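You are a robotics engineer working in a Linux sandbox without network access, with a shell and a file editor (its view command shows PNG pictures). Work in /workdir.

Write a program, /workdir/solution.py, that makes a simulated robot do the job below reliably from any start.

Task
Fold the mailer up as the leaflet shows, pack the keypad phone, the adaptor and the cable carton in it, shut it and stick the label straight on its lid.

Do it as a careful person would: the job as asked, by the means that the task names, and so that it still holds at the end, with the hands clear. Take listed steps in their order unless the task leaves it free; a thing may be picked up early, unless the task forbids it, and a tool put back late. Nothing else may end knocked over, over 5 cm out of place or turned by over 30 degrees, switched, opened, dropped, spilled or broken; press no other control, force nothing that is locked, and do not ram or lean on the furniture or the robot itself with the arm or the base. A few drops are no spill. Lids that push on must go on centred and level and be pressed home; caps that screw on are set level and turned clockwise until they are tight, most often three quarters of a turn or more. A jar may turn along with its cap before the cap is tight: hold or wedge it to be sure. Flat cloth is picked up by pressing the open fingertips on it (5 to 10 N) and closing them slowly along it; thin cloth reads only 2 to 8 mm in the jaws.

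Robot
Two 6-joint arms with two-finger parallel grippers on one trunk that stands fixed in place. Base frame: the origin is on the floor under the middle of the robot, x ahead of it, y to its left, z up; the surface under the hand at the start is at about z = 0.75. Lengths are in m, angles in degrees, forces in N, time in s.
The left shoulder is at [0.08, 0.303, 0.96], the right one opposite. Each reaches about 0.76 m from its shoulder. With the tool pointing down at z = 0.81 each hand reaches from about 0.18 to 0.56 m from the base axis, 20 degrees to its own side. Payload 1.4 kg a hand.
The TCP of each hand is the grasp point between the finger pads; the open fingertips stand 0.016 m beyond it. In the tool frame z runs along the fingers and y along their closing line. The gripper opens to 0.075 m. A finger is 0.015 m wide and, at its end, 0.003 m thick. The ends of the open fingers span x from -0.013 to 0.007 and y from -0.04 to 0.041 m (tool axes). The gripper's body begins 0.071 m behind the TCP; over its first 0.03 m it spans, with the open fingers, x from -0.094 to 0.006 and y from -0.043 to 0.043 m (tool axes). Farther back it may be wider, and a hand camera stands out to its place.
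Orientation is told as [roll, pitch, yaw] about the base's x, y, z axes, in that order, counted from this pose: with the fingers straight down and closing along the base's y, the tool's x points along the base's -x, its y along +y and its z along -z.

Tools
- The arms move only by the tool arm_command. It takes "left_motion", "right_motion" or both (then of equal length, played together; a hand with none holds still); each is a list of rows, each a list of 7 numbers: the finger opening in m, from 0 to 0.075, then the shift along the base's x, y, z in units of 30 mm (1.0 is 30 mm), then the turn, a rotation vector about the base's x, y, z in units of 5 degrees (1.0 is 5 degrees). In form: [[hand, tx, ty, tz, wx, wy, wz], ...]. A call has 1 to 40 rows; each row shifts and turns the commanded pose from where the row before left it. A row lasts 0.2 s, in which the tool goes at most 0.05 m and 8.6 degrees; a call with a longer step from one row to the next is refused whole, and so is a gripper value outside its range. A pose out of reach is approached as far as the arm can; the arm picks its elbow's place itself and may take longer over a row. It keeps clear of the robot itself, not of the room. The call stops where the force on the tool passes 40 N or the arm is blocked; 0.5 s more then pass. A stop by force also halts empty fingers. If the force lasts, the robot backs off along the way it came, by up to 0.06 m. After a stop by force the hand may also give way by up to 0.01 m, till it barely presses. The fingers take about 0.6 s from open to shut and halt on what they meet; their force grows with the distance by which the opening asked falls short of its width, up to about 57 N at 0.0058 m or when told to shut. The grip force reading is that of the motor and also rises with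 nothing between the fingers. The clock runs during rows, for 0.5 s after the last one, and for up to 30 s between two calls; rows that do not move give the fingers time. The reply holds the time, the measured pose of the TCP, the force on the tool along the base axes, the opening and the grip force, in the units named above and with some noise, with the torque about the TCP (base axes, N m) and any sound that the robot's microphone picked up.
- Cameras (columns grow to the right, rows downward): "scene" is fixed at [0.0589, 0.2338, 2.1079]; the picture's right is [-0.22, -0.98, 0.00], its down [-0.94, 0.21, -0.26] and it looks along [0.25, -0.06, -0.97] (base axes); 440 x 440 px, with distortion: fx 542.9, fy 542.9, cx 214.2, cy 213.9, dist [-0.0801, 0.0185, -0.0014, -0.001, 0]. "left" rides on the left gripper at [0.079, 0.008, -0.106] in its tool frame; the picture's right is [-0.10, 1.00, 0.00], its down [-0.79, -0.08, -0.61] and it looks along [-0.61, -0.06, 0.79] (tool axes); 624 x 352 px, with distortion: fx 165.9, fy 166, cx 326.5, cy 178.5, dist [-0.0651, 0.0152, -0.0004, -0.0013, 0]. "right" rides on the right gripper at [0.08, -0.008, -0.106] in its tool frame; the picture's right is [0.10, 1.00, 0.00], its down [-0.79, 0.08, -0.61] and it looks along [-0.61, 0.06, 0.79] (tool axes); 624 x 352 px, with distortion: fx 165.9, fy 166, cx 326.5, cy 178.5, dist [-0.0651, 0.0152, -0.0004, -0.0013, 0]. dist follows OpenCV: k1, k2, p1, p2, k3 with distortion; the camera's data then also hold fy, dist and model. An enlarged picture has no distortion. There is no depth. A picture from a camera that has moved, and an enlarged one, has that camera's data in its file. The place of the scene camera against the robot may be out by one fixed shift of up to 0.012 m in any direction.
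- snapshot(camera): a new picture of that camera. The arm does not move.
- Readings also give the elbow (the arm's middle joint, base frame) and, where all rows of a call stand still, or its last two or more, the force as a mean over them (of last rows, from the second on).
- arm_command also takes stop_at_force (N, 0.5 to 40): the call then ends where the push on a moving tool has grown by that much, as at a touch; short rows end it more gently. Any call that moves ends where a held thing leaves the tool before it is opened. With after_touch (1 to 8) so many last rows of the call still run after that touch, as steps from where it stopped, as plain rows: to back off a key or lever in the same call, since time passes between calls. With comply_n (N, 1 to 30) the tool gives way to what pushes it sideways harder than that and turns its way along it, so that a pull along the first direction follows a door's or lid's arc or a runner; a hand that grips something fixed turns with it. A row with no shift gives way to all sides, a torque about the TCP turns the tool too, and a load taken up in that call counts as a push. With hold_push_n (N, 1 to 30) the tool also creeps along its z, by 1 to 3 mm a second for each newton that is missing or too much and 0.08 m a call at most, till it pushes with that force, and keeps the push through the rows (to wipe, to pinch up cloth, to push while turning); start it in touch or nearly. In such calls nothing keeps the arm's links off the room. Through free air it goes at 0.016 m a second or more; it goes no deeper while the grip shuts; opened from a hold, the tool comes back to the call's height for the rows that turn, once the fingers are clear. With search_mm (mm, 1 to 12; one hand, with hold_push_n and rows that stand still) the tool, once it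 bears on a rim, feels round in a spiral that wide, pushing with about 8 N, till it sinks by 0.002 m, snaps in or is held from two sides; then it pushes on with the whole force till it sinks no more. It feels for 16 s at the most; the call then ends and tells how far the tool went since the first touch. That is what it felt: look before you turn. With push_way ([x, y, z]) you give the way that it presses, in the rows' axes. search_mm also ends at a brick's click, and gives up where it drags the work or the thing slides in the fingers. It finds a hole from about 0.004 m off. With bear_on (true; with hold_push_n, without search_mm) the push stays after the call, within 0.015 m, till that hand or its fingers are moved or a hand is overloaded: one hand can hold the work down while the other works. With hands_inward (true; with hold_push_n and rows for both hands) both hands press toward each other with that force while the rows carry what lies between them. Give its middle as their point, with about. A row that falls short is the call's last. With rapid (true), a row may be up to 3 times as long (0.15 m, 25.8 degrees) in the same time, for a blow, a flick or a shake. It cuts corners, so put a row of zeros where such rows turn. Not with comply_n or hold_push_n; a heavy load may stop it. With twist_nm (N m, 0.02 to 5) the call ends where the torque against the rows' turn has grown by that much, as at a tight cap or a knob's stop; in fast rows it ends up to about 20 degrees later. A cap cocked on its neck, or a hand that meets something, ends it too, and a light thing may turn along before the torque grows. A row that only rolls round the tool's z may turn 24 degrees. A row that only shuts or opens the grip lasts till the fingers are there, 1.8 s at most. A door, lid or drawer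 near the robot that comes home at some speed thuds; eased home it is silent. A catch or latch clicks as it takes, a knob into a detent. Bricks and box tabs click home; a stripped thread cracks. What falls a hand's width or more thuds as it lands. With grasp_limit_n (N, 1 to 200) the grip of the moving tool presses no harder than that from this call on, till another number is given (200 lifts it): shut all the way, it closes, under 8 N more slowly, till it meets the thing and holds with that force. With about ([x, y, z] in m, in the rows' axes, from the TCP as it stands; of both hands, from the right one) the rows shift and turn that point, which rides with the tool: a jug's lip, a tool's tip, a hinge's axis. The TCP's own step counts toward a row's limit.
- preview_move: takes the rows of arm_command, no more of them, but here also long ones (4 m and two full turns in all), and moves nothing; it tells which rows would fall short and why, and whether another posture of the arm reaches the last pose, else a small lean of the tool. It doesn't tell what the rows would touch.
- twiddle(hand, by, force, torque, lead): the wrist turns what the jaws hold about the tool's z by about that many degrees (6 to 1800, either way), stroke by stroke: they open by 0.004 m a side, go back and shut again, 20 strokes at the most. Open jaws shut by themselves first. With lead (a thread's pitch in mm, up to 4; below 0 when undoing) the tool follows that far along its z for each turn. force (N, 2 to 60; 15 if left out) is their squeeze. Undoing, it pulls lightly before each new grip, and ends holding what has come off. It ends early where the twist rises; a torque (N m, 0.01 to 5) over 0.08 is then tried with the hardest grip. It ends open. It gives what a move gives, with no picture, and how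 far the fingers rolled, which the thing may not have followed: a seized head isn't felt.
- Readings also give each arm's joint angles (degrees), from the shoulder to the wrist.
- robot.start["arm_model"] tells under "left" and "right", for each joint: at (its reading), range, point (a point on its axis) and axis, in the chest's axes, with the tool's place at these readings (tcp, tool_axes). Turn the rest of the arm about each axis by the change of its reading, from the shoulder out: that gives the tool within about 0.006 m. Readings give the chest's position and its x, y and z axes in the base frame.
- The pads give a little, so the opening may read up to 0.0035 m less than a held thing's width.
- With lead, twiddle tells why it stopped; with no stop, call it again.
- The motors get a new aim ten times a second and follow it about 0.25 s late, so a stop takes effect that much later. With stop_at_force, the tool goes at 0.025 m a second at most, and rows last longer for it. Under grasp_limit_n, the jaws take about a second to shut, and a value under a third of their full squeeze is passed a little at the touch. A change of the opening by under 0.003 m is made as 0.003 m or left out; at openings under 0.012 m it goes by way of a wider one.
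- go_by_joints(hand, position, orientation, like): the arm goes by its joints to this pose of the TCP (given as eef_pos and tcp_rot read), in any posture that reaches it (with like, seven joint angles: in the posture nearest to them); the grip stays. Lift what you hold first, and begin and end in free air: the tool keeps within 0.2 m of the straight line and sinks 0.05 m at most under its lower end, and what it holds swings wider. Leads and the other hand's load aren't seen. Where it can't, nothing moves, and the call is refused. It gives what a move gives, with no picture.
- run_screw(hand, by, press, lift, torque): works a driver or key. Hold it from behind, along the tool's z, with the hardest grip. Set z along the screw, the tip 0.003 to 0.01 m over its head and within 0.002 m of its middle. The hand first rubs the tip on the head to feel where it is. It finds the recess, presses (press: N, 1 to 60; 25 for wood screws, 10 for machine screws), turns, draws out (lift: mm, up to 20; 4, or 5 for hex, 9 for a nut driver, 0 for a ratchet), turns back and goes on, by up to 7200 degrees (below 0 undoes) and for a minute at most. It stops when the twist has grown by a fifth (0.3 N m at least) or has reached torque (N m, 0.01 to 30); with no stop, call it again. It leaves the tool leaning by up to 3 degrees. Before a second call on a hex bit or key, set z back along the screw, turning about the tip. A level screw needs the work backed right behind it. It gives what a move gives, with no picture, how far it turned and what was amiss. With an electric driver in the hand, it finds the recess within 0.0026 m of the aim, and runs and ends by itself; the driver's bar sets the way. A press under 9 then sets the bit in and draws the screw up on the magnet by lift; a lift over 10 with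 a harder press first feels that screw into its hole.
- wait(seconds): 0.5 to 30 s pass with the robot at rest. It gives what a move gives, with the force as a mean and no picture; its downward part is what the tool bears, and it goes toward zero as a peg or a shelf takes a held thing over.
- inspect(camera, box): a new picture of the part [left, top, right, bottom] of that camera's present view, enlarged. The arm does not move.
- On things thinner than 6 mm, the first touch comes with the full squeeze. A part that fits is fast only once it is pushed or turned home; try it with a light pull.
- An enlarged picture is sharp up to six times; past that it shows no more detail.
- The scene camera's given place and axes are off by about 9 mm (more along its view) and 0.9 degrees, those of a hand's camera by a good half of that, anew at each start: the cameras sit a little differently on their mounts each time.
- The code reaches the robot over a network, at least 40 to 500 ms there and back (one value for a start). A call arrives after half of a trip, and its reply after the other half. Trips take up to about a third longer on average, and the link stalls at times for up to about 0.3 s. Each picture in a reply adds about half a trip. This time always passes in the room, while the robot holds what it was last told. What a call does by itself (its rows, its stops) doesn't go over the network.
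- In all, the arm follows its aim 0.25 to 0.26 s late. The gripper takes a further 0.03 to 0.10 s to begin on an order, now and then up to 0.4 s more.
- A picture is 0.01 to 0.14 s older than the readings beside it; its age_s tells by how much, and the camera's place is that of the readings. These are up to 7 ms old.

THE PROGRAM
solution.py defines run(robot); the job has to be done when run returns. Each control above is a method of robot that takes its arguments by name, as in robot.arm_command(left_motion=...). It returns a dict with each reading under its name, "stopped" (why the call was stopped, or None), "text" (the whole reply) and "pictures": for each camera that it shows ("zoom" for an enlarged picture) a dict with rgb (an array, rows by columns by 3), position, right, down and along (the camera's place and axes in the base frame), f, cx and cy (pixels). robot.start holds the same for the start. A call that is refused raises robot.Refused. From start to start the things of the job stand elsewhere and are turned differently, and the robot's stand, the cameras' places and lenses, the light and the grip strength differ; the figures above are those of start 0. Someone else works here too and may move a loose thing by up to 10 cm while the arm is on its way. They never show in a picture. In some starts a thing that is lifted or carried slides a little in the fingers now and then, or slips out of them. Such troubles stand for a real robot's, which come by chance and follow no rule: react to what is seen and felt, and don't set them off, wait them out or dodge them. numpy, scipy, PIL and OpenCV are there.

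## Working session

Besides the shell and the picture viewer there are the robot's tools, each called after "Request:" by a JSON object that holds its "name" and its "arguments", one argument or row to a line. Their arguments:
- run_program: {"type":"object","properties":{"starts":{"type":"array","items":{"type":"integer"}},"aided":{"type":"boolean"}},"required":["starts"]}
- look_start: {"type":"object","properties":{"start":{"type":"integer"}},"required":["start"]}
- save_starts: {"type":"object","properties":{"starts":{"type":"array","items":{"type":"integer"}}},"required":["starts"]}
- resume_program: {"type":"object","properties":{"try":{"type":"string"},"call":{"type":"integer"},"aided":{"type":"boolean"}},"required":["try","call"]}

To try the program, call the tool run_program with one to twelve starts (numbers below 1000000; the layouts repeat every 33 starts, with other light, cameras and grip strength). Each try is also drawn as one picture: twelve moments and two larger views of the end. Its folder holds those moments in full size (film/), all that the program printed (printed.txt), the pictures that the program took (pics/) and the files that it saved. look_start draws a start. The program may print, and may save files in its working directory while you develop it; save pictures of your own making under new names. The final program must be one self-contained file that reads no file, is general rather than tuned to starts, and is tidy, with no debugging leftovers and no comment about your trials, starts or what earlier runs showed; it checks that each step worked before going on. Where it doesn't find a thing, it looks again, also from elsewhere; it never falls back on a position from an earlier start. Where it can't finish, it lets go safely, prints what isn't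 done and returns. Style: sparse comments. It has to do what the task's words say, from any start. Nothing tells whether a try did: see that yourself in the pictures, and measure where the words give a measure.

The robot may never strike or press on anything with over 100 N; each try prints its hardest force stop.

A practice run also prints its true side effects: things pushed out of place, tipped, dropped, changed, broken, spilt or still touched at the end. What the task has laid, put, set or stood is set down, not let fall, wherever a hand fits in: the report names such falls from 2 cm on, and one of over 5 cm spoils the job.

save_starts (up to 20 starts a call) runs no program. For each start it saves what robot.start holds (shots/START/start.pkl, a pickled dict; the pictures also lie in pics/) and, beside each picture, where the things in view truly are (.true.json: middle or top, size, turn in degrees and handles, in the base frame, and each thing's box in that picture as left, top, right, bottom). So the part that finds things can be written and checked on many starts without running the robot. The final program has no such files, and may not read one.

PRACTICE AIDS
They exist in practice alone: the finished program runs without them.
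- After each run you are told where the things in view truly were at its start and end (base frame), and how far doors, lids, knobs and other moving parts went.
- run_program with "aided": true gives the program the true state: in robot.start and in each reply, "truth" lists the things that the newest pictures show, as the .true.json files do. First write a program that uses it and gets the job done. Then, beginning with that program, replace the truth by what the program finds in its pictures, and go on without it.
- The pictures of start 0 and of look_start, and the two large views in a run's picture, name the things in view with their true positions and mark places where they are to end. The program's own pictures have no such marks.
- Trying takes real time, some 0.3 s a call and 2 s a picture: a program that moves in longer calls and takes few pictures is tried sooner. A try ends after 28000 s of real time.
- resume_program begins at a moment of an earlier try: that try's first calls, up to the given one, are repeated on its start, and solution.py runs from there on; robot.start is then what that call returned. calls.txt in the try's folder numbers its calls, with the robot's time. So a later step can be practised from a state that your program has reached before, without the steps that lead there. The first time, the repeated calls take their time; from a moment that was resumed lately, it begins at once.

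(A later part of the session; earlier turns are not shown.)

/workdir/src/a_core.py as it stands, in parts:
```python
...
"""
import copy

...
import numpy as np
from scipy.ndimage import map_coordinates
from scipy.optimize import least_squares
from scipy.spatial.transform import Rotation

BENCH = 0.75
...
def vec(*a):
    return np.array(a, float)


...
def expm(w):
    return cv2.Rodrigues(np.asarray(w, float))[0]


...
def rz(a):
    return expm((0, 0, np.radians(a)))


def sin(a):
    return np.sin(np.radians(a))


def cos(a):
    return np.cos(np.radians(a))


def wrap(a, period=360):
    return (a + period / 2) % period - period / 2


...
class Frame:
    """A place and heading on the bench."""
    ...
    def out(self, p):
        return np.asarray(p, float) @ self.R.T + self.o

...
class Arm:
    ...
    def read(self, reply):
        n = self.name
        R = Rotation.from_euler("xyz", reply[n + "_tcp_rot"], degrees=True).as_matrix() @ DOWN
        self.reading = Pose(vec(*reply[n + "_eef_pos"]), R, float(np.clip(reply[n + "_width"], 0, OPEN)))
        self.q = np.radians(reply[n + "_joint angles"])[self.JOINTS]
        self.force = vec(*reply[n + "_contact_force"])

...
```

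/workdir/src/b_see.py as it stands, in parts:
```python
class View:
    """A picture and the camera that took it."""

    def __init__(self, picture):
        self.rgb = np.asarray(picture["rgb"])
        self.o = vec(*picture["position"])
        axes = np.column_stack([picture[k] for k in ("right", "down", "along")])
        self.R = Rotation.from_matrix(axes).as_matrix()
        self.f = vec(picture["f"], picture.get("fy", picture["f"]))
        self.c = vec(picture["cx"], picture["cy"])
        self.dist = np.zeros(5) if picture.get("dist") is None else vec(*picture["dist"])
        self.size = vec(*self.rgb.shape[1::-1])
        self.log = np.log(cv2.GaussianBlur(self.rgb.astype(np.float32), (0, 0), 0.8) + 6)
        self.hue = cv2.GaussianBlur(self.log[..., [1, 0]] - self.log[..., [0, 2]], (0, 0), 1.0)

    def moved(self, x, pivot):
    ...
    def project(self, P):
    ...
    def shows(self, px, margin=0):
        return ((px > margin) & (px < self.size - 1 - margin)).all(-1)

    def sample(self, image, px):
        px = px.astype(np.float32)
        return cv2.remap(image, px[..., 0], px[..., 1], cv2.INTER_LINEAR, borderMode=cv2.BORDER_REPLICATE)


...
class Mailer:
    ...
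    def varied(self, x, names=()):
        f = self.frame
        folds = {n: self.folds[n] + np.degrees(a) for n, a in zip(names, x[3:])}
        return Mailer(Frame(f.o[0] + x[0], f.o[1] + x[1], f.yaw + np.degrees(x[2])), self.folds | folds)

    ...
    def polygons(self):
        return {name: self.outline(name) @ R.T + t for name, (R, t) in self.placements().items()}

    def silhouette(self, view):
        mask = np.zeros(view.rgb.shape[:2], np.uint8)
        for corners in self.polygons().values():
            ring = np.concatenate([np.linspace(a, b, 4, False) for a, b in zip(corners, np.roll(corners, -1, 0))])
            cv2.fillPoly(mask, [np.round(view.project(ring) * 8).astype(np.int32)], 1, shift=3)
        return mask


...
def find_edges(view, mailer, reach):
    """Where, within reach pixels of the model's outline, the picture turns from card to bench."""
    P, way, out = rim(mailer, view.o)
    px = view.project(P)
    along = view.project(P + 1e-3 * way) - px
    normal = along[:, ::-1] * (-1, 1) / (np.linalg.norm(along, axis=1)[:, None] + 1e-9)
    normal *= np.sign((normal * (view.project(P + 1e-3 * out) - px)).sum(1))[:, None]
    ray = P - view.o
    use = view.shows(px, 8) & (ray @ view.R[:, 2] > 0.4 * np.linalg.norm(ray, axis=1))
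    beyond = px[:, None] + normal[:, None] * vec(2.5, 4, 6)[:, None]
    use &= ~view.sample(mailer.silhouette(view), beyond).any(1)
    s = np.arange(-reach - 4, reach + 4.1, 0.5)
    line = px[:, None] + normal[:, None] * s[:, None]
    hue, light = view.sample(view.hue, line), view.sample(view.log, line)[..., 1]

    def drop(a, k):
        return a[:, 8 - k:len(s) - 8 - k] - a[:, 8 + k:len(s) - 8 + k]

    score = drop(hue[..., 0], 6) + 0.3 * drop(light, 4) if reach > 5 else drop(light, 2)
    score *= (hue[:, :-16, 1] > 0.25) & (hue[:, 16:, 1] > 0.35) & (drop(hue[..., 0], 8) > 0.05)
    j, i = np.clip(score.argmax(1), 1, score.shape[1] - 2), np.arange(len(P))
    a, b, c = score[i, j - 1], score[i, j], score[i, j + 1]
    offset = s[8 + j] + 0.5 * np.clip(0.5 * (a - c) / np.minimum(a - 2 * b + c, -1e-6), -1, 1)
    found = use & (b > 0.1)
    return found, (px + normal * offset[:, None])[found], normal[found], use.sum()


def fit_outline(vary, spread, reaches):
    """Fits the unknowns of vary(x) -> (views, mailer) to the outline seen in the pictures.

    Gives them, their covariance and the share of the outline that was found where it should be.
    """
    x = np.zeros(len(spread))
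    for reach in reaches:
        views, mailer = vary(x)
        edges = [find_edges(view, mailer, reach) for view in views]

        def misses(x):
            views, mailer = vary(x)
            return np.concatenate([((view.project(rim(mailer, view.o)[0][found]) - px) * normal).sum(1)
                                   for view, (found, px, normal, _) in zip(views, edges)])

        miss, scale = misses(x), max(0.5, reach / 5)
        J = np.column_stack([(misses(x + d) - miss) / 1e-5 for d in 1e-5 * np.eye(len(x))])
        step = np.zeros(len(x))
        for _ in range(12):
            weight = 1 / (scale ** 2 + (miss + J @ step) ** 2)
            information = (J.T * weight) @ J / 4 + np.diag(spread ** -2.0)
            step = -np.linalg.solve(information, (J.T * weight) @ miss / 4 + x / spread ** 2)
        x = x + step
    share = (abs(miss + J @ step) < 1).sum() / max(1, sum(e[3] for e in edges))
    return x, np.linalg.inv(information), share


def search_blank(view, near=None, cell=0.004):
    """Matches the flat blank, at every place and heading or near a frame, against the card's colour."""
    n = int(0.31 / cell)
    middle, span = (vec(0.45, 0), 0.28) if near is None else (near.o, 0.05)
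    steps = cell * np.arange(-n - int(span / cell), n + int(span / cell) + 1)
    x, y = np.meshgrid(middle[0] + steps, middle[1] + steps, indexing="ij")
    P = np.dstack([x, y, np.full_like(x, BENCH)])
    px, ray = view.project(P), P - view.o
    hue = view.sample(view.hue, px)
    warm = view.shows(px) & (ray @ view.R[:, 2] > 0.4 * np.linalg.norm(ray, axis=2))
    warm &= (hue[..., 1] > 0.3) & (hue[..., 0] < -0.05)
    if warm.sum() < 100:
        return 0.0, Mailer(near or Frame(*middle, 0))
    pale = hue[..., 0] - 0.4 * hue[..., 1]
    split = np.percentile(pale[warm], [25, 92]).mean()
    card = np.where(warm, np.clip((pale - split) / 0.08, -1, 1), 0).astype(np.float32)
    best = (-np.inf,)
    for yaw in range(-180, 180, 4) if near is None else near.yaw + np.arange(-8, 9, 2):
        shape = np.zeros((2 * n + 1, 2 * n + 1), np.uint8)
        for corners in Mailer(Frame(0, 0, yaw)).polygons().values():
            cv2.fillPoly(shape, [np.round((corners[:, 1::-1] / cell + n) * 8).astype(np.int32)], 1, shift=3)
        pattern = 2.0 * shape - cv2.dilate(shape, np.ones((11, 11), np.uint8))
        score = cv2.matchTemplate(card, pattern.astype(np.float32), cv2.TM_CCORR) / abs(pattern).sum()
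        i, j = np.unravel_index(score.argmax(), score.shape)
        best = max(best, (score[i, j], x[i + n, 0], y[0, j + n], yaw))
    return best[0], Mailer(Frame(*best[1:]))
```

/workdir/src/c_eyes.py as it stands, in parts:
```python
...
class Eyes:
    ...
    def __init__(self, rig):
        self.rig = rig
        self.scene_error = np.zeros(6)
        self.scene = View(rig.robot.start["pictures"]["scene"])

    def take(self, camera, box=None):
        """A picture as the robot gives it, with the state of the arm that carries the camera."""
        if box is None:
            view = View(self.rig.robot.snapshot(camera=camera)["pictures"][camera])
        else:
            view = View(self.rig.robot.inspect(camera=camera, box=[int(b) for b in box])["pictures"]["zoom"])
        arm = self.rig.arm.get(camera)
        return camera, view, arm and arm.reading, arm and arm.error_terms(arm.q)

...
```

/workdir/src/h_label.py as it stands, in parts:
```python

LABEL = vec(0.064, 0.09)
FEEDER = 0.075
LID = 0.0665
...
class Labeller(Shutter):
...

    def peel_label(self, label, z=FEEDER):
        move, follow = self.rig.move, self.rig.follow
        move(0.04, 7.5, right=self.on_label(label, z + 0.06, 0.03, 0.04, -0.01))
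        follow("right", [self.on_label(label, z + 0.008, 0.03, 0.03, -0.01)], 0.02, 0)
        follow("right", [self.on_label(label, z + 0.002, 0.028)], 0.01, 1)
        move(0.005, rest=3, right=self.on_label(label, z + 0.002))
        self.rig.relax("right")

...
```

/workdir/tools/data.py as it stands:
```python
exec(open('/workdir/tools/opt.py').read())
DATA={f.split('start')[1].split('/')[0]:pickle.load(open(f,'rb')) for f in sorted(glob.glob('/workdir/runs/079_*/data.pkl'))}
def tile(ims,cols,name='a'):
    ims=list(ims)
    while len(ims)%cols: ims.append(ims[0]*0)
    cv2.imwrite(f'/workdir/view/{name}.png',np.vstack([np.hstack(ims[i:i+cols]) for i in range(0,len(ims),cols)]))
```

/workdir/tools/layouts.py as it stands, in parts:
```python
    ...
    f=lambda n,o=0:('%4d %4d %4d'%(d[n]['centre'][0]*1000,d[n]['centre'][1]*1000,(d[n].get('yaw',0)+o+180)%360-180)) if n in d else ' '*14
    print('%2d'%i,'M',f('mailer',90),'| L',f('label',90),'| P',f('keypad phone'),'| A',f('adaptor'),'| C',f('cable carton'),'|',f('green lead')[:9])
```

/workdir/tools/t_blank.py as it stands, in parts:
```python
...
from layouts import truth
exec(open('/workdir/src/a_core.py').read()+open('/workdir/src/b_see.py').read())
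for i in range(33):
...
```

```bash
cd /workdir && cat > src/c_map.py <<'E'


def corners_of(u0, u1, v0, v1, z=0.0):
    return np.array([(u0, v0, z), (u1, v0, z), (u1, v1, z), (u0, v1, z)])


def oblong(length, width, grow=0.0):
    return -length / 2 - grow, length / 2 + grow, -width / 2 - grow, width / 2 + grow


def ramp(a, low, high):
    return np.clip((a - low) / (high - low), 0, 1).astype(np.float32)


class Map:
    """A picture laid out flat at some height over the bench, with its colours sorted."""

    def __init__(self, view, white, centre, radius, cell, z=0.0):
        steps = cell * np.arange(-int(radius / cell), int(radius / cell) + 1)
        self.x, self.y = np.meshgrid(centre[0] + steps, centre[1] + steps, indexing="ij")
        px = view.project(np.dstack([self.x, self.y, np.full_like(self.x, BENCH + z)]))
        hue = view.sample(view.hue, px) - white[:2]
        self.cell, self.seen = cell, view.shows(px)
        self.light = view.sample(view.log, px)[..., 1] - white[2]
        self.warm = ramp(hue[..., 1] - hue[..., 0], 0.26, 0.44) * self.seen
        self.green = ramp(np.minimum(hue[..., 0], hue.sum(2)), 0.06, 0.16) * self.seen
        self.red = hue[..., 0] + 0.48 * hue[..., 1] < -0.1
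        self.plain = (1 - self.warm) * (1 - self.green) * self.seen
        self.white = self.plain * ramp(self.light, -0.35, -0.1)
        self.dark = self.plain * ramp(self.light, -0.3, -0.55)

    def cells(self, P):
        return (np.asarray(P)[..., :2] - (self.x[0, 0], self.y[0, 0])) / self.cell

    def painted(self, *polygons):
        mask = np.zeros(self.x.shape, np.uint8)
        for corners in polygons:
            cv2.fillPoly(mask, [np.round(self.cells(corners)[:, ::-1] * 8).astype(np.int32)], 1, shift=3)
        return mask > 0

    def mean(self, layer, frame, box):
        return layer[self.painted(frame.out(corners_of(*box)))].mean()

    def match(self, parts, yaws):
        """The frame in which these (layer, box, box to leave out) fit best, and their mean fit."""
        n = int(max(np.hypot(*corners_of(*box)[:, :2].T).max() for _, box, _ in parts) / self.cell) + 1
        grid, best = self.cell * np.moveaxis(np.mgrid[-n:n + 1, -n:n + 1], 0, 2), (-1.0,)
        for yaw in yaws:
            u, v = np.moveaxis(grid @ rz(yaw)[:2, :2], 2, 0)

            def inside(u0, u1, v0, v1):
                return ramp(np.min([u - u0, u1 - u, v - v0, v1 - v], 0), -self.cell / 2, self.cell / 2)

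            score = 0
            for layer, box, hole in parts:
                kernel = inside(*box) - (inside(*hole) if hole else 0)
                score += cv2.filter2D(layer.astype(np.float32), -1, kernel / kernel.sum(), borderType=cv2.BORDER_CONSTANT)
            peak = np.unravel_index(score.argmax(), score.shape)
            best = max(best, (score[peak] / len(parts), self.x[peak], self.y[peak], yaw))
        return best[0], Frame(*best[1:])


class Thing:
    """One of the things to pack: its body's size, its colour, and how far pins stand out at one end."""

    def __init__(self, name, length, width, height, colour, pins=0.0):
        self.name, self.length, self.width, self.height, self.colour, self.pins = name, length, width, height, colour, pins
        self.frame = None

    def box(self, grow=0.0):
        u0, u1, v0, v1 = oblong(self.length, self.width, grow)
        return u0, u1 + self.pins, v0, v1

    def match(self, top, yaws):
        body = oblong(self.length, self.width)
        return top.match([(getattr(top, self.colour), body, None), (top.warm, oblong(self.length, self.width, 0.014), body)], yaws)

    def search(self, view, white, centre, radius):
        return self.match(Map(view, white, centre, radius, 0.004, self.height / 2), range(-90, 90, 10))

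    def refine(self, view, white, rough):
        top = Map(view, white, rough.o, 0.09, 0.0015, self.height / 2)
        score, frame = self.match(top, rough.yaw + np.arange(-12, 13, 2))
        ends = [Frame(*frame.o[:2], frame.yaw + turn) for turn in (0, 180)]
        beyond = (self.length / 2 + 0.008, self.length / 2 + 0.018, -0.013, 0.013)
        return score, min(ends, key=lambda f: top.mean(top.warm, f, beyond))


def things_to_pack():
    return [Thing("keypad phone", 0.108, 0.047, 0.017, "plain"), Thing("adaptor", 0.052, 0.038, 0.023, "white", 0.02),
            Thing("cable carton", 0.064, 0.042, 0.018, "green")]


LABEL = (0.064, 0.09)
FEEDER_HEIGHT = 0.075
FEEDER = (-0.032, 0.112, -0.061, 0.061)


def search_label(view, white, centre, radius):
    """The white label with its dark feeder behind it."""
    top, sheet = Map(view, white, centre, radius, 0.004, FEEDER_HEIGHT), oblong(*LABEL)
    paper = cv2.morphologyEx(top.white, cv2.MORPH_CLOSE, np.ones((3, 3), np.uint8))
    return top.match([(paper, sheet, None), (top.dark, (0.036, 0.1, -0.055, 0.055), None),
                      (1 - paper, oblong(*LABEL, 0.012), sheet)], range(-90, 91, 6))


def fit_label(view, frame, z, spread, reaches):
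    """Fits the label's edges; gives its frame, its height, and the share of its edges that was found."""
    corners = corners_of(*oblong(*LABEL))
    s = np.linspace(0.06, 0.94, 16)[:, None]
    edge = np.concatenate([a + s * (b - a) for a, b in zip(corners, np.roll(corners, -1, 0))])
    way = np.repeat(np.roll(corners, -1, 0) - corners, len(s), 0) / 100
    whiteness = view.log[..., 2]

    def shown(x, P=edge):
        return view.project(frame.out(P @ expm(x[3:]).T + x[:3] + (0, 0, z)))

    x = np.zeros(6)
    for reach in reaches:
        px = shown(x)
        normal = (shown(x, edge + way) - px)[:, ::-1] * (-1, 1)
        normal *= np.sign(((px - px.mean(0)) * normal).sum(1))[:, None] / np.linalg.norm(normal, axis=1)[:, None]
        steps = np.arange(-reach - 2, reach + 2.1, 0.5)
        line = np.exp(view.sample(whiteness, px[:, None] + normal[:, None] * steps[:, None]))
        paper = np.percentile(line[:, :len(steps) // 2], 85)
        drop = (np.minimum(line[:, :-8], paper) - line[:, 8:]) / paper
        strong = (drop > 0.6 * drop.max(1, keepdims=True)) & (drop > 0.15)
        last = drop.shape[1] - 1 - strong[:, ::-1].argmax(1)
        near = strong & (np.arange(drop.shape[1]) > last[:, None] - 10)
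        found = near.any(1)
        offset = (near * drop) @ steps[4:-4] / np.maximum((near * drop).sum(1), 1e-6)
        seen = px + normal * offset[:, None]

        def misses(x):
            return np.r_[((shown(x) - seen) * normal).sum(1) * found, 2 * x / spread]

        x = least_squares(misses, x, x_scale=spread, loss="cauchy", f_scale=max(1.0, reach / 6)).x
    share = (found & (abs(misses(x)[:-6]) < 1.5)).mean()
    return Frame(*frame.out(x[:3])[:2], frame.yaw + np.degrees(x[5])), z + x[2], share
E
cat > tools/t_things.py <<'E'
exec(open('/workdir/tools/data.py').read())
def white_of(view,m):
    s=cv2.erode(m.silhouette(view),np.ones((5,5),np.uint8))>0
    return np.median(np.dstack([view.hue,view.log[...,1]])[s],0)+(.16,-.42,.2)
def setup(d):
    v=View(d['over']['pic']); sc,m=search_blank(v)
    x,_,share=fit_outline(lambda x:([v],m.varied(x)),vec(.02,.02,.1),(6,4,3)); m=m.varied(x)
    return v,m,white_of(v,m)
if sys.argv[0]=='t_things.py':
  ims=[]
  for k,d in DATA.items():
    v,m,W=setup(d); P=d['parts']; L=View(d['left']['pic']); R=View(d['right']['pic']); off=m.frame.o-P['mailer']['centre']; out=k
    im=L.rgb[...,::-1].copy(); t0=time.time()
    for t in things_to_pack():
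        s0,f=t.search(L,W,vec(.48,.28),.3); s,f=t.refine(L,W,f); T=P[t.name]
        out+=' | %.2f %.2f %s %3.0f'%(s0,s,np.round((f.out((t.pins/2,0,0))-off-T['centre'])[:2]*1000),wrap(f.yaw-T['yaw']-90,360 if t.pins else 180))
        cv2.polylines(im,[np.round(L.project(f.out(corners_of(*t.box(),t.height/2)))).astype(np.int32)],1,(255,0,255))
    s,f=search_label(R,W,vec(.5,-.27),.25); f,z,sh=fit_label(R,f,.075,vec(.01,.01,1e-4,1e-4,1e-4,.1),(8,4,3)); T=P['label']
    out+=' | L %.2f %.2f %s %.1f'%(s,sh,np.round((f.o-off-T['centre'])[:2]*1000),wrap(f.yaw-T['yaw']-90))
    H=View(d['label']['pic']); f,z,sh=fit_label(H,Frame(*T['centre'][:2],wrap(T['yaw']+90)),.075,vec(.015,.015,.015,.03,.03,.08),(40,24,12,6,3))
    out+=' H %.2f %s %.0f %.1f'%(sh,np.round((f.o-T['centre'])[:2]*1000),z*1000,wrap(f.yaw-T['yaw']-90))
    h=H.rgb[...,::-1].copy(); cv2.polylines(h,[np.round(H.project(f.out(corners_of(*oblong(*LABEL),z)))).astype(np.int32)],1,(255,0,255))
    print(out,'%.1fs'%(time.time()-t0)); ims.append(np.hstack([cv2.resize(im,(350,350),interpolation=cv2.INTER_AREA),h[:,190:440]]))
  tile(ims,3)
E
sed -i 's/^LABEL = vec(0.064, 0.09)$//; s/^FEEDER = 0.075$//; s/z=FEEDER)/z=FEEDER_HEIGHT)/' src/h_label.py; cd tools && python3 t_things.py
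```

```text
101 | 0.93 0.93 [-3.  1.]   1 | 0.92 0.94 [-1.  3.]   1 | 0.64 0.66 [-217.  255.]  61 | L 0.92 1.00 [-1. -2.] -0.2 H 0.97 [-2.  9.] 61 1.7 0.8s
103 | 0.92 0.94 [-0. -3.]   1 | 0.90 0.91 [-2. -1.]   2 | 0.93 0.94 [-2. -3.]   0 | L 0.97 1.00 [-0.  2.] 0.1 H 0.95 [6. 6.] 55 -0.8 0.7s
104 | 0.91 0.93 [ 4. -3.]  -1 | 0.95 0.95 [ 5. -3.]   0 | 0.91 0.92 [ 0. -6.]   1 | L 0.97 1.00 [-6.  3.] -0.5 H 0.94 [-7. -7.] 79 -1.0 0.8s
108 | 0.87 0.89 [-3.  3.]   0 | 0.90 0.92 [0. 5.]   0 | 0.90 0.92 [-0.  3.]   1 | L 0.97 1.00 [ 3. -3.] 0.3 H 1.00 [13. 11.] 81 -1.5 0.7s
109 | 0.94 0.95 [ 2. -2.]  -1 | 0.93 0.93 [ 2. -1.]   1 | 0.92 0.94 [ 2. -3.]  -1 | L 0.90 0.50 [ 3. 18.] -0.1 H 0.95 [ 1. -1.] 78 -1.2 0.7s
116 | 0.90 0.91 [262. -11.]  -1 | 0.92 0.94 [260.  -9.]  -2 | 0.91 0.92 [260. -11.]   1 | L 0.97 1.00 [256.  -8.] -0.6 H 1.00 [ 1. -0.] 70 0.5 0.7s
118 | 0.93 0.95 [ 2. -6.]   0 | 0.92 0.93 [-5. -5.]   2 | 0.92 0.94 [-1. -8.]   0 | L 0.97 1.00 [-3.  5.] 0.2 H 0.95 [-6.  3.] 67 0.8 0.7s
119 | 0.93 0.94 [0. 1.]  -1 | 0.93 0.95 [2. 1.]   1 | 0.88 0.90 [2. 3.]  -2 | L 0.87 1.00 [-2. -2.] -0.4 H 0.97 [-7. -0.] 75 0.7 0.7s
120 | 0.89 0.91 [ 4. -2.]   1 | 0.91 0.92 [ 6. -3.]  -1 | 0.89 0.90 [ 5. -2.]   0 | L 0.96 1.00 [-5.  1.] -0.5 H 0.94 [-5. -4.] 56 -0.8 0.6s
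125 | 0.91 0.91 [-2. -0.]  -1 | 0.90 0.92 [-0.  3.]  -1 | 0.90 0.90 [-0.  3.]   1 | L 0.98 1.00 [1. 1.] 0.7 H 0.98 [ -2. -10.] 82 -0.1 0.7s
127 | 0.89 0.90 [ 3. -4.]   1 | 0.88 0.90 [ 2. -7.]  -4 | 0.91 0.92 [-0. -6.]   1 | L 0.97 1.00 [-3.  3.] -0.5 H 0.95 [-10.   5.] 76 1.6 0.5s
131 | 0.92 0.92 [-1.  1.]   0 | 0.94 0.94 [-1.  1.]  -2 | 0.92 0.93 [-1.  1.]  -1 | L 0.97 1.00 [ 0. -0.] 0.5 H 0.75 [-55. -48.] 94 -3.1 0.9s
```

View /workdir/view/a.png

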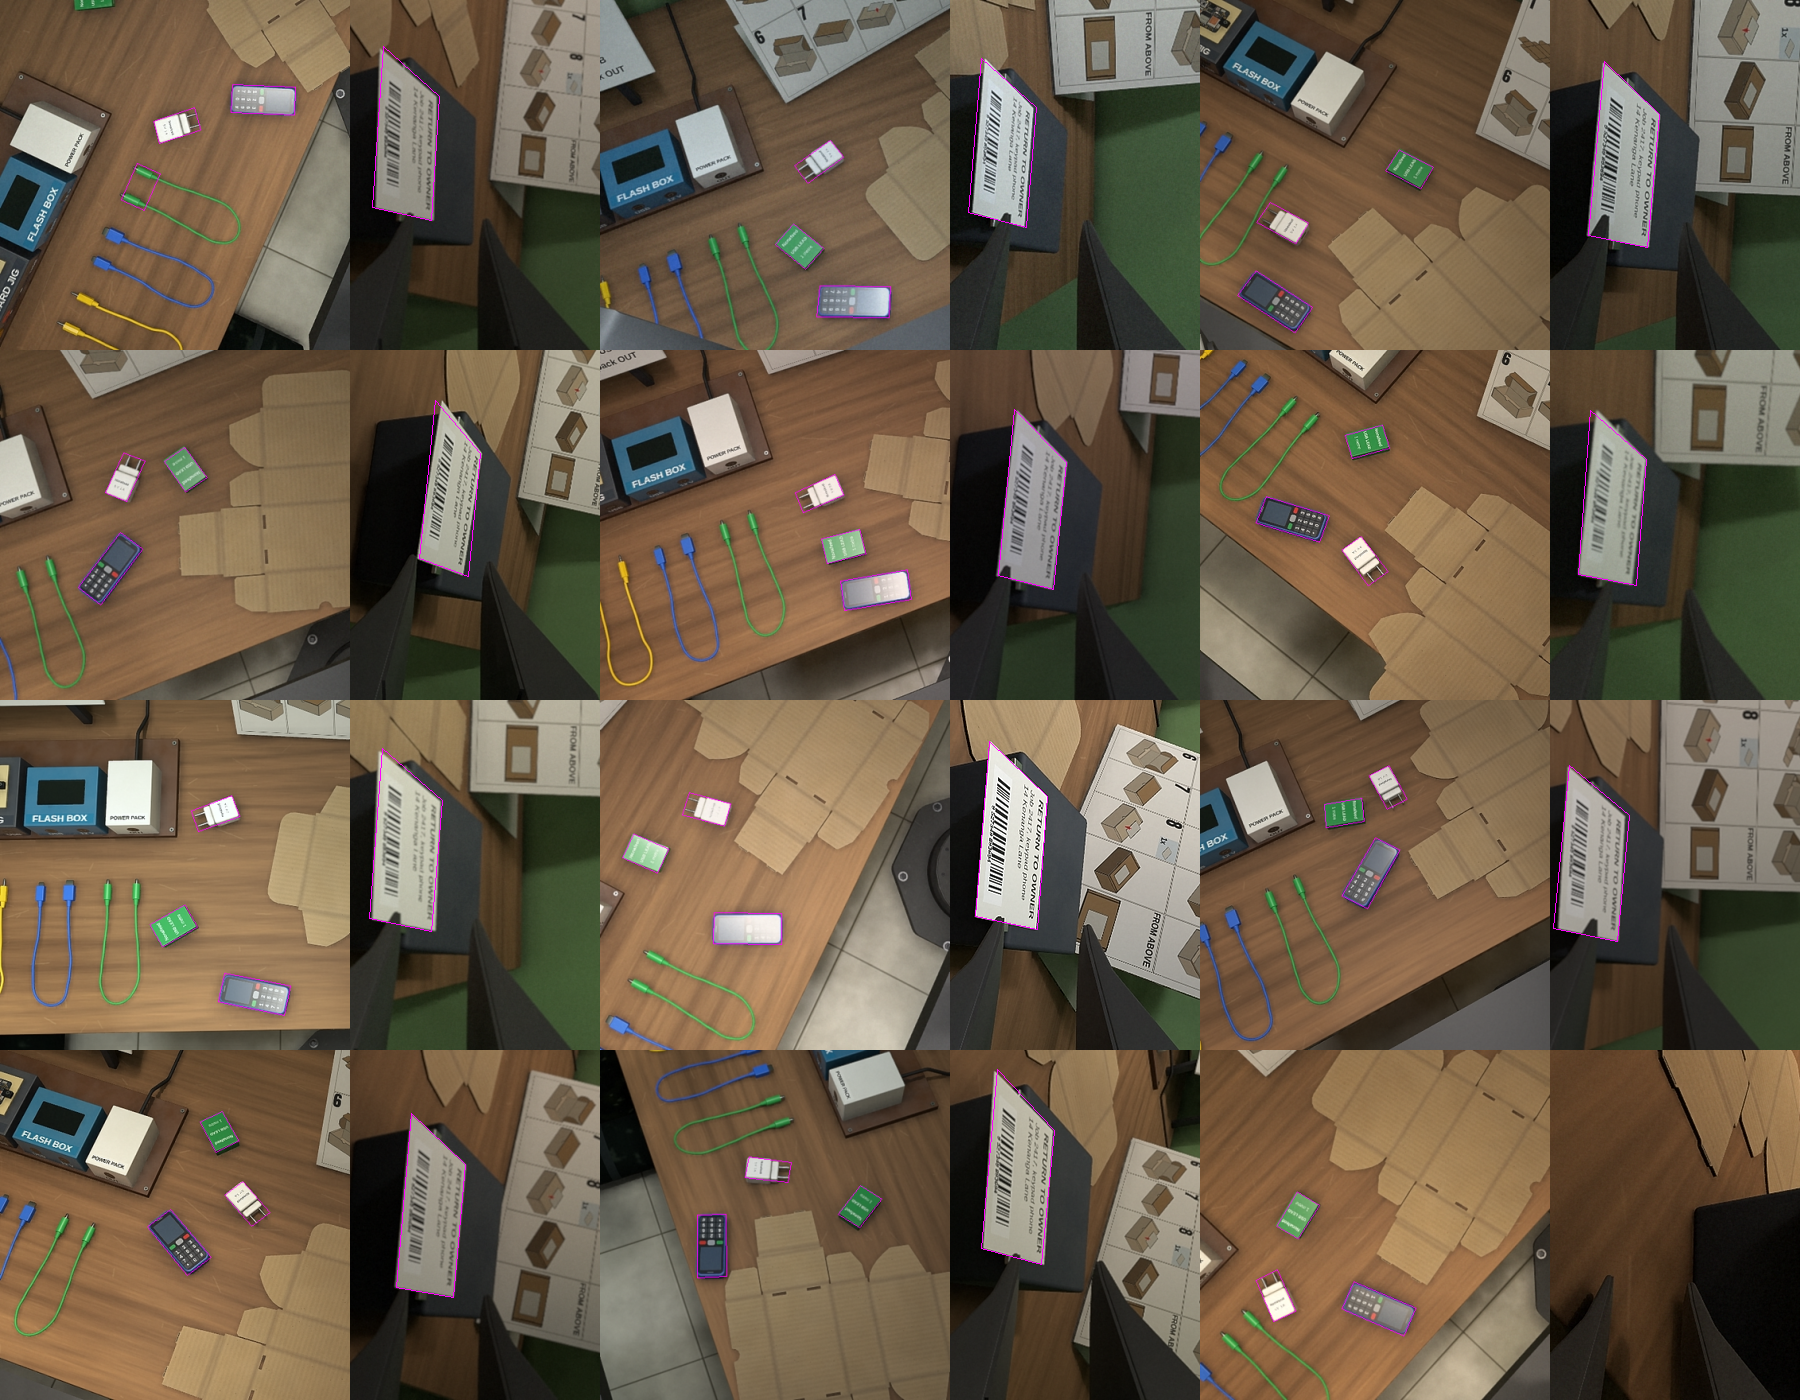

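```bash
cd /workdir/tools && python3 - <<'E'
exec(open('t_things.py').read())
ims=[]
for k in ('116','103','125','127'):
    d=DATA[k]; v=View(d['over']['pic']); sc,m=search_blank(v)
    x,_,share=fit_outline(lambda x:([v],m.varied(x)),vec(.02,.02,.1),(6,4,3)); m=m.varied(x)
    print(k,sc,share,m.frame.o,m.frame.yaw)
    hue=v.hue; warm=(hue[...,1]>.3)&(hue[...,0]<-.05); pale=hue[...,0]-.4*hue[...,1]
    print(np.percentile(pale[warm],[5,25,50,75,85,92,97]))
    split=np.percentile(pale[warm],[25,92]).mean()
    card=np.where(warm,np.clip((pale-split)/.08,-1,1),0)
    ims.append(np.dstack([card*127+128,card*127+128,m.silhouette(v)*255]).astype(np.uint8))
tile(ims,4)
E
```

```text
116 0.22025545176801745 0.09698996655518395 [0.268 0.048 0.75 ] -1.2288474748597082
[-0.616 -0.598 -0.579 -0.429 -0.408 -0.26  -0.221]
103 0.8252718546657793 0.8533333333333334 [ 0.402 -0.118  0.75 ] 106.41049015203986
[-0.422 -0.402 -0.383 -0.253 -0.231 -0.223 -0.216]
125 0.8187078244490843 0.8249158249158249 [ 0.295 -0.021  0.75 ] 3.222034090958355
[-0.588 -0.561 -0.541 -0.4   -0.39  -0.38  -0.275]
127 0.8235254614677532 0.436241610738255 [0.456 0.084 0.75 ] -10.648468473346824
[-0.496 -0.481 -0.466 -0.323 -0.31  -0.302 -0.292]
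```

View /workdir/view/a.png

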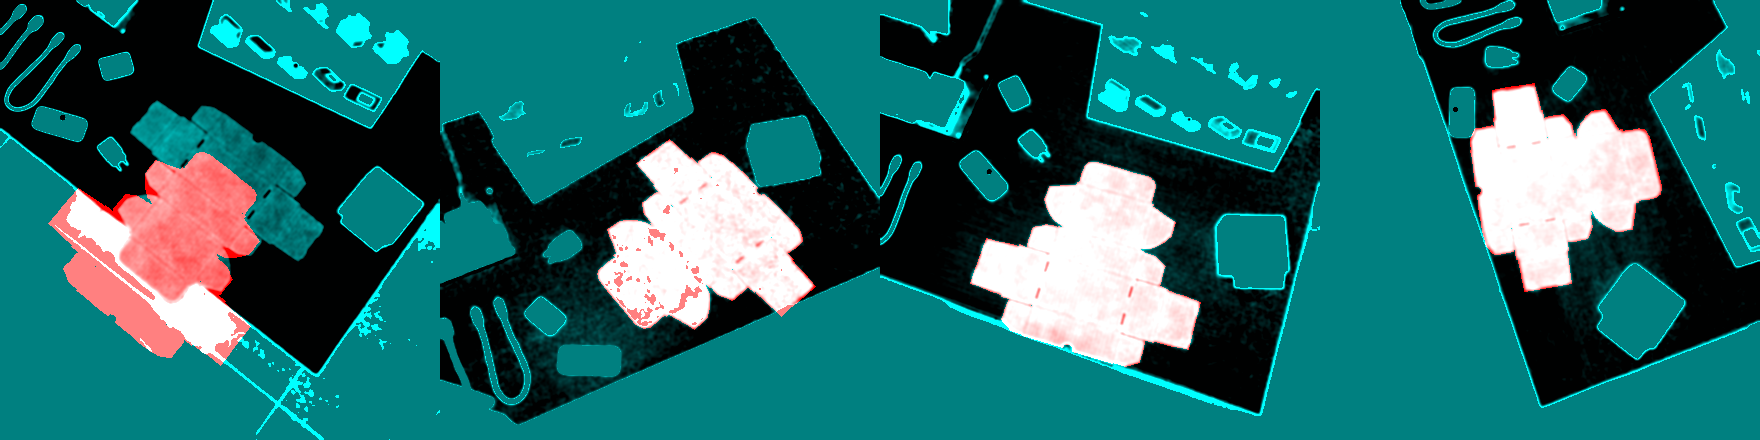

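```bash
cd /workdir && python3 - <<'E'
p='src/b_see.py'; s=open(p).read()
s=s.replace('''    """A picture and the camera that took it."""

    def __init__(self, picture):''','''    """A picture and the camera that took it; less the camera's tone, white has no hue and the bench no light."""

    WOOD = vec(-0.26, 0.54, 0)

    def __init__(self, picture, tone=(0, 0, 0)):''')
s=s.replace('''        self.hue = cv2.GaussianBlur(self.log[..., [1, 0]] - self.log[..., [0, 2]], (0, 0), 1.0)
''','''        self.hue = cv2.GaussianBlur(self.log[..., [1, 0]] - self.log[..., [0, 2]], (0, 0), 1.0) - np.float32(tone[:2])
        self.log -= np.float32(tone[2])

    def tone(self):
        """The camera's tone, from the bench: the warmest of the common colours before the robot."""
        grid = np.dstack([*np.mgrid[0.3:0.7:0.005, -0.4:0.4:0.005], np.full((80, 160), BENCH)])
        px = self.project(grid)
        use = self.shows(px) & ((grid - self.o) @ self.R[:, 2] > 0.05)
        colours = np.dstack([self.sample(self.hue, px), self.sample(self.log, px)[..., 1]])[use]
        colours = colours[(colours[:, 1] - colours[:, 0] > 0.35) & (colours[:, 2] > 3.5)]
        pale = colours[:, 0] - 0.4 * colours[:, 1]
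        return np.median(colours[abs(pale - np.percentile(pale, 15)) < 0.05], 0) - self.WOOD
''')
old=s[s.index("    warm = view.shows(px) & (ray @"):s.index("    best = (-np.inf,)")]
s=s.replace(old,'''    seen = view.shows(px) & (ray @ view.R[:, 2] > 0.4 * np.linalg.norm(ray, axis=2))
    card = (seen * np.interp(hue[..., 0] - 0.4 * hue[..., 1], (-0.45, -0.35, -0.27, -0.2), (-1, 1, 1, 0))).astype(np.float32)
''')
s=s.replace("(hue[:, :-16, 1] > 0.25) & (hue[:, 16:, 1] > 0.35)","(hue[:, :-16, 1] > 0.25) & (hue[:, 16:, 1] > 0.36)")
open(p,'w').write(s)
p='src/c_eyes.py'; s=open(p).read()
s=s.replace('''        self.scene = View(rig.robot.start["pictures"]["scene"])
''','''        self.scene = View(rig.robot.start["pictures"]["scene"])
        self.tones = {camera: View(picture).tone() for camera, picture in rig.robot.start["pictures"].items()}
''')
s=s.replace('''            view = View(self.rig.robot.snapshot(camera=camera)["pictures"][camera])
        else:
            view = View(self.rig.robot.inspect(camera=camera, box=[int(b) for b in box])["pictures"]["zoom"])
        arm = self.rig.arm.get(camera)
''','''            picture = self.rig.robot.snapshot(camera=camera)["pictures"][camera]
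        else:
            picture = self.rig.robot.inspect(camera=camera, box=[int(b) for b in box])["pictures"]["zoom"]
        view, arm = View(picture, self.tones[camera]), self.rig.arm.get(camera)
''')
open(p,'w').write(s)
p='src/c_map.py'; s=open(p).read()
s=s.replace("view, white, ","view, ").replace("view.sample(view.hue, px) - white[:2]","view.sample(view.hue, px)").replace("[..., 1] - white[2]","[..., 1]")
s=s.replace("ramp(self.light, -0.35, -0.1)","ramp(self.light, -0.05, 0.15)").replace("ramp(self.light, -0.3, -0.55)","ramp(self.light, -0.15, -0.4)")
open(p,'w').write(s)
E
cat > src/c_room.py <<'E'


BLANK = ((-0.117, 0.117, -0.142, 0.142), (-0.056, 0.056, -0.231, 0.231), (0.117, 0.278, -0.08, 0.08),
         (0.125, 0.21, -0.139, 0.139))
MIDDLE = vec(0.05, 0, 0)


def outline_points(boxes, spacing=0.012):
    rings = [corners_of(*box)[:, :2] for box in boxes]
    return np.concatenate([np.linspace(a, b, int(np.linalg.norm(b - a) / spacing) + 1, False)
                           for ring in rings for a, b in zip(ring, np.roll(ring, -1, 0))])


class Stage:
    """A part of the work: where the arms can do it, and the room that it takes on the bench and above.

    Each row of reach holds a heading and the least and most x and y; front must stay on the bench.
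    """

    def __init__(self, reach, best, low, tall, front):
        self.low, self.tall, self.front = low, tall, front
        reach, frames = np.array(reach, float), []
        for yaw in np.arange(reach[0, 0], reach[-1, 0] + 1, 5):
            x0, x1, y0, y1 = (np.interp(yaw, reach[:, 0], column) for column in reach.T[1:])
            frames += [(x, y, yaw) for x in np.arange(np.ceil(x0 * 200), x1 * 200 + 0.1) / 200
                       for y in np.arange(np.ceil(y0 * 100), y1 * 100 + 0.1) / 100]
        self.frames = np.array(frames)
        self.unease = (((self.frames - best) / (0.06, 0.12, 30)) ** 2).sum(1)


STAGES = {
    "flat": Stage(((0, 0.385, 0.415, -0.01, 0.05), (10, 0.375, 0.43, -0.03, 0.09), (20, 0.355, 0.41, -0.01, 0.09)), (0.405, 0.02, 3),
                  BLANK + ((-0.165, -0.11, -0.08, 0.1), (0.15, 0.2, 0.1, 0.165), (0.06, 0.115, 0.2, 0.235)),
                  ((-0.03, 0.09, -0.255, -0.2), (0, 0.25, 0.14, 0.295)), (-0.124, 0.075)),
    "ears": Stage(((0, 0.385, 0.43, -0.04, 0.05), (10, 0.4, 0.44, -0.04, 0.11)), (0.41, 0.02, 3),
                  (BLANK[1], (-0.125, 0.095, -0.15, 0.175)),
                  ((-0.14, 0.05, -0.295, 0.295), (0.05, 0.085, -0.23, 0.23), (0.085, 0.185, 0.1, 0.29)), (-0.045, 0)),
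    "left": Stage(((-5, 0.38, 0.44, -0.09, 0.1), (0, 0.37, 0.44, -0.09, 0.12), (10, 0.38, 0.44, -0.09, 0.12)), (0.41, 0.02, 0),
                  (BLANK[1], (-0.06, 0.06, 0.2, 0.255), (-0.135, -0.1, 0.295, 0.325)), ((-0.16, 0.055, 0.2, 0.365),), (-0.045, 0)),
    "right": Stage(((0, 0.385, 0.44, -0.06, 0.18), (10, 0.39, 0.44, -0.06, 0.18)), (0.41, 0.02, 0),
                   ((-0.06, 0.06, -0.255, 0.13),), ((-0.16, 0.055, -0.375, -0.2),), (-0.045, 0)),
}


class Room:
    """The distances from what stands on the bench, and the plans that keep the work clear of it."""

    def __init__(self, view, mailer, things, label):
        top = self.top = Map(view, (0.5, 0.04), 0.6, 0.005)
        blank = top.painted(*mailer.polygons().values())
        bare = (top.warm > 0.5) & ~top.red
        across = ~blank & (abs(top.y - 0.05) < 0.35)
        share = (bare & across).sum(1) / across.sum(1)
        self.edge = top.x[(share < 0.35) & (top.x[:, 0] < 0.4), 0].max() + 0.003
        known = top.painted(*(t.frame.out(corners_of(*t.box(0.015))) for t in things))
        known |= cv2.dilate(blank.astype(np.uint8), np.ones((5, 5), np.uint8)) > 0
        clutter = (~bare & ~known & (top.x > self.edge + 0.012)).astype(np.uint8)
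        _, labels, stats, _ = cv2.connectedComponentsWithStats(clutter)
        clutter &= stats[labels, cv2.CC_STAT_AREA] > 12
        feeder = top.painted(label.out(corners_of(*FEEDER)))
        self.low = self.distances((clutter > 0) | feeder)
        self.tall = self.distances((cv2.morphologyEx(clutter, cv2.MORPH_OPEN, np.ones((6, 6), np.uint8)) > 0) | feeder)

    def distances(self, mask):
        return ((distance_transform_edt(~mask) - distance_transform_edt(mask)) * self.top.cell).astype(np.float32)

    def around(self, *things):
        return self.distances(self.top.painted(*(t.frame.out(corners_of(*t.box())) for t in things)))

    @staticmethod
    def spread(frames, points):
        c, s = cos(frames[:, 2:]), sin(frames[:, 2:])
        u, v = np.atleast_2d(points).T
        return np.dstack([frames[:, :1] + c * u - s * v, frames[:, 1:2] + s * u + c * v])

    def gap(self, field, frames, boxes):
        """For each frame, how near these boxes come to what the field measures."""
        i, j = np.moveaxis(self.top.cells(self.spread(frames, outline_points(boxes))).astype(np.float32), 2, 0)
        return cv2.remap(field, j, i, cv2.INTER_LINEAR, borderMode=cv2.BORDER_REPLICATE).min(1)

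    def crowding(self, field, frames, boxes, margin=0.022):
        return (np.maximum(margin - self.gap(field, frames, boxes), 0) / 0.012) ** 2

    def covering(self, field, frames, boxes, thing):
        inside = np.zeros(len(frames), bool)
        d = thing.frame.o[:2] - frames[:, :2]
        u, v = self.spread(np.c_[0 * d, -frames[:, 2]], (0, 0))[:, 0].T
        c, s = cos(frames[:, 2]), sin(frames[:, 2])
        u, v = c * d[:, 0] + s * d[:, 1], c * d[:, 1] - s * d[:, 0]
        for u0, u1, v0, v1 in boxes:
            inside |= (u0 < u) & (u < u1) & (v0 < v) & (v < v1)
        return inside | (self.gap(field, frames, boxes) < 0.014)

    def plan(self, start, things):
        """A frame for each stage, a way for the blank to the first, and the things that must give way."""
        fields, own, hits = [self.around(t) for t in things], [], []
        for stage in STAGES.values():
            over = self.edge + 0.01 - self.spread(stage.frames, stage.front)[:, 0, 0]
            own.append(stage.unease + (np.maximum(over, 0) / 0.008) ** 2 + self.crowding(self.low, stage.frames, stage.low)
                       + self.crowding(self.tall, stage.frames, stage.tall))
            hits.append(np.array([self.covering(f, stage.frames, stage.low, t) for f, t in zip(fields, things)]))
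        lattice = Lattice(self, start, fields, things)
        best = (np.inf,)
        for stay in map(np.array, itertools.product((1, 0), repeat=len(things))):
            costs = [c + 30 * stay @ h for c, h in zip(own, hits)]
            for k, stage in reversed(list(enumerate(STAGES.values()))[:-1]):
                costs[k] = costs[k] + (self.carrying(stage.frames, list(STAGES.values())[k + 1].frames) + costs[k + 1]).min(1)
            frames, cost = [], costs[0].min() + 2.5 * (1 - stay).sum()
            for stage, c in zip(STAGES.values(), costs):
                frames.append(stage.frames[(c + (self.carrying(frames[-1][None], stage.frames)[0] if frames else 0)).argmin()])
            effort, way = lattice.way(frames[0], stay)
            if cost + effort < best[0]:
                best = cost + effort, dict(zip(STAGES, frames)), way, [t for t, s in zip(things, stay) if not s]
        return best

    @staticmethod
    def carrying(a, b):
        far = np.linalg.norm((a[:, None] - b) / (0.2, 0.3, 40), axis=2)
        return far + 0.3 * (far > 1e-6)


class Lattice:
    """The places and headings through which the flat blank can be slid."""

    STEP = vec(0.01, 0.015, 7.5)

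    def __init__(self, room, start, fields, things):
        self.origin = vec(*start.out(MIDDLE)[:2], start.yaw)
        low = np.minimum(np.ceil(((max(0.33, room.edge + 0.07), -0.15) - self.origin[:2]) / self.STEP[:2]), 0)
        high = np.maximum(np.floor(((0.54, 0.18) - self.origin[:2]) / self.STEP[:2]), 0)
        cells = np.moveaxis(np.mgrid[low[0]:high[0] + 1, low[1]:high[1] + 1, -28:29], 0, 3).reshape(-1, 3)
        self.middles = self.origin + cells * self.STEP
        self.frames = np.c_[room.spread(self.middles, -MIDDLE[:2])[:, 0], self.middles[:, 2]]
        self.crowding = np.concatenate([room.crowding(room.low, f, BLANK, 0.018) for f in np.array_split(self.frames, 4)])
        self.hits = np.array([np.concatenate([room.covering(field, f, BLANK, t) for f in np.array_split(self.frames, 4)])
                              for field, t in zip(fields, things)])
        self.first = abs(cells).sum(1).argmin()
        self.hits &= abs(cells).max(1) > 1
        self.pairs = cKDTree(cells).query_pairs(1.8, output_type="ndarray").T
        self.lengths = np.linalg.norm((cells[self.pairs[0]] - cells[self.pairs[1]]) * self.STEP * (1, 1, 0.002), axis=1)

    def way(self, goal, stay):
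        toll = 1 + 3 * self.crowding + 300 * stay @ self.hits
        graph = csr_matrix((self.lengths * toll[self.pairs].mean(0), self.pairs), (len(toll),) * 2)
        effort, before = dijkstra(graph, False, self.first, True)
        off = self.frames - goal
        off[:, 2] = wrap(off[:, 2])
        node = (effort + 1000 * np.linalg.norm(off * (1, 1, 0.002), axis=1)).argmin()
        way, total = [self.frames[node] - off[node]], effort[node]
        while before[node] >= 0:
            node = before[node]
            way.append(self.frames[node])
        return 4 * total, np.array(way[::-1])
E
sed -i 's/^import copy$/import copy\nimport itertools/; s/^from scipy.ndimage import map_coordinates$/from scipy.ndimage import distance_transform_edt/; s/^from scipy.spatial.transform import Rotation$/from scipy.sparse import csr_matrix\nfrom scipy.sparse.csgraph import dijkstra\nfrom scipy.spatial import cKDTree\nfrom scipy.spatial.transform import Rotation/' src/a_core.py
sed -i '/u, v = self.spread(np.c_\[0 \* d/d' src/c_room.py
cat > tools/t_room.py <<'E'
exec(open('/workdir/tools/data.py').read())
def setup(d):
    tone=View(d['start']['pictures']['scene']).tone(); V=lambda k:View(d[k]['pic'],tone)
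    v=V('scene'); o=V('over'); sc,m=search_blank(o)
    x,_,share=fit_outline(lambda x:([o],m.varied(x)),vec(.02,.02,.1),(6,4,3)); m=m.varied(x)
    T=things_to_pack(); out='%.2f %.2f'%(sc,share)
    for t in T:
        s0,f=t.search(v,vec(.48,.1),.5); s,t.frame=t.refine(v,f); out+=' %.2f'%s0
    s,L=search_label(v,vec(.5,-.1),.5); out+=' L%.2f'%s
    return v,m,T,L,out
def draw(v,room,m,T,frames,way,moved,k,extra=()):
    t=room.top; px=v.project(np.dstack([t.x,t.y,t.x*0+BENCH])); im=v.sample(v.rgb,px)[...,::-1].copy()
    im[room.low<0]=im[room.low<0]//2+np.uint8((100,0,0)); im[room.tall<0]=im[room.tall<0]//2+np.uint8((0,0,100)); im[t.x<room.edge]//=3
    im=cv2.resize(im,None,fx=3,fy=3); P=lambda Q:np.round(t.cells(Q)[:,::-1]*3+1).astype(np.int32)
    for (n,f),c in zip(frames.items(),((255,0,255),(0,255,255),(0,255,0),(255,255,0))):
        for b in STAGES[n].low+STAGES[n].tall: cv2.polylines(im,[P(Frame(*f).out(corners_of(*b)))],1,c)
    cv2.polylines(im,[P(np.array([Frame(*f).out(MIDDLE) for f in way]))],0,(255,255,255),2)
    for x in moved: cv2.polylines(im,[P(x.frame.out(corners_of(*x.box())))],1,(0,0,255),2)
    for x,f in extra: cv2.polylines(im,[P(f.out(corners_of(*x.box())))],1,(255,255,255),2)
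    im=im[::-1,::-1][140:590,60:660].copy(); cv2.putText(im,k,(5,20),0,.7,(0,255,255),2); return im
if sys.argv[0]=='t_room.py':
  ims=[]
  for k,d in DATA.items():
    v,m,T,L,out=setup(d); t0=time.time(); room=Room(v,m,T,L); c,frames,way,moved=room.plan(m.frame,T)
    print(k,out,'edge %.3f cost %.1f'%(room.edge,c),*['(%.3f %.2f %d)'%tuple(f) for f in frames.values()],[t.name[:3] for t in moved],len(way),'gap %.0f'%(1000*room.gap(room.low,way,BLANK)[1:].min()),'%.1fs'%(time.time()-t0))
    ims.append(draw(v,room,m,T,frames,way,moved,k))
  tile(ims,3)
E
cd tools && python3 t_room.py
```

```text
101 0.86 0.79 0.91 0.92 0.86 L0.96 edge 0.303 cost 12.6 (0.430 -0.03 10) (0.410 0.02 5) (0.410 0.02 5) (0.410 0.02 5) ['key', 'ada'] 19 gap 18 3.0s
103 0.90 0.85 0.90 0.91 0.89 L0.96 edge 0.178 cost 36.4 (0.355 0.03 20) (0.400 0.05 10) (0.400 0.05 10) (0.410 0.18 5) ['key', 'ada', 'cab'] 16 gap -4 2.7s
104 0.89 0.50 0.89 0.94 0.86 L0.81 edge 0.168 cost 40.0 (0.355 0.06 20) (0.395 0.08 5) (0.395 0.08 5) (0.410 0.18 0) ['key', 'ada', 'cab'] 9 gap -24 2.8s
108 0.92 0.66 0.86 0.90 0.88 L0.89 edge 0.228 cost 8.3 (0.405 0.04 5) (0.410 0.08 5) (0.410 0.08 5) (0.405 0.15 5) ['key', 'cab'] 6 gap 35 2.8s
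109 0.89 0.83 0.91 0.92 0.86 L0.96 edge 0.253 cost 9.5 (0.405 0.02 15) (0.405 0.06 5) (0.405 0.06 5) (0.405 0.06 5) ['key', 'ada', 'cab'] 11 gap 26 2.6s
116 0.89 0.73 0.89 0.92 0.86 L0.94 edge 0.313 cost 17.7 (0.430 0.05 10) (0.410 0.06 5) (0.410 0.06 5) (0.410 0.06 5) ['ada'] 24 gap 17 1.9s
118 0.88 0.43 0.93 0.92 0.88 L0.96 edge 0.223 cost 8.0 (0.395 -0.01 20) (0.405 0.03 10) (0.405 0.03 10) (0.410 0.09 5) ['key', 'cab'] 11 gap 15 3.2s
119 0.85 0.84 0.88 0.91 0.67 L0.77 edge 0.353 cost 74.0 (0.430 0.00 10) (0.410 0.05 0) (0.410 0.05 0) (0.410 0.05 0) [] 7 gap 16 2.2s
120 0.95 0.95 0.88 0.91 0.86 L0.96 edge 0.188 cost 13.4 (0.395 0.02 20) (0.410 0.02 10) (0.415 0.00 10) (0.410 0.10 5) ['key', 'ada', 'cab'] 12 gap -7 3.4s
125 0.90 0.82 0.89 0.92 0.86 L0.88 edge 0.178 cost 9.3 (0.365 0.02 15) (0.395 0.06 5) (0.395 0.06 5) (0.390 0.14 0) ['key', 'ada'] 8 gap 16 3.2s
127 0.88 0.44 0.87 0.89 0.86 L0.77 edge 0.318 cost 24.2 (0.430 0.09 10) (0.390 0.05 0) (0.390 0.05 0) (0.390 0.05 0) ['key', 'cab'] 4 gap 52 2.5s
131 0.94 0.99 0.91 0.90 0.88 L0.94 edge 0.293 cost 6.8 (0.415 0.05 0) (0.415 0.05 0) (0.415 0.05 0) (0.410 0.10 0) [] 5 gap 11 3.1s
```

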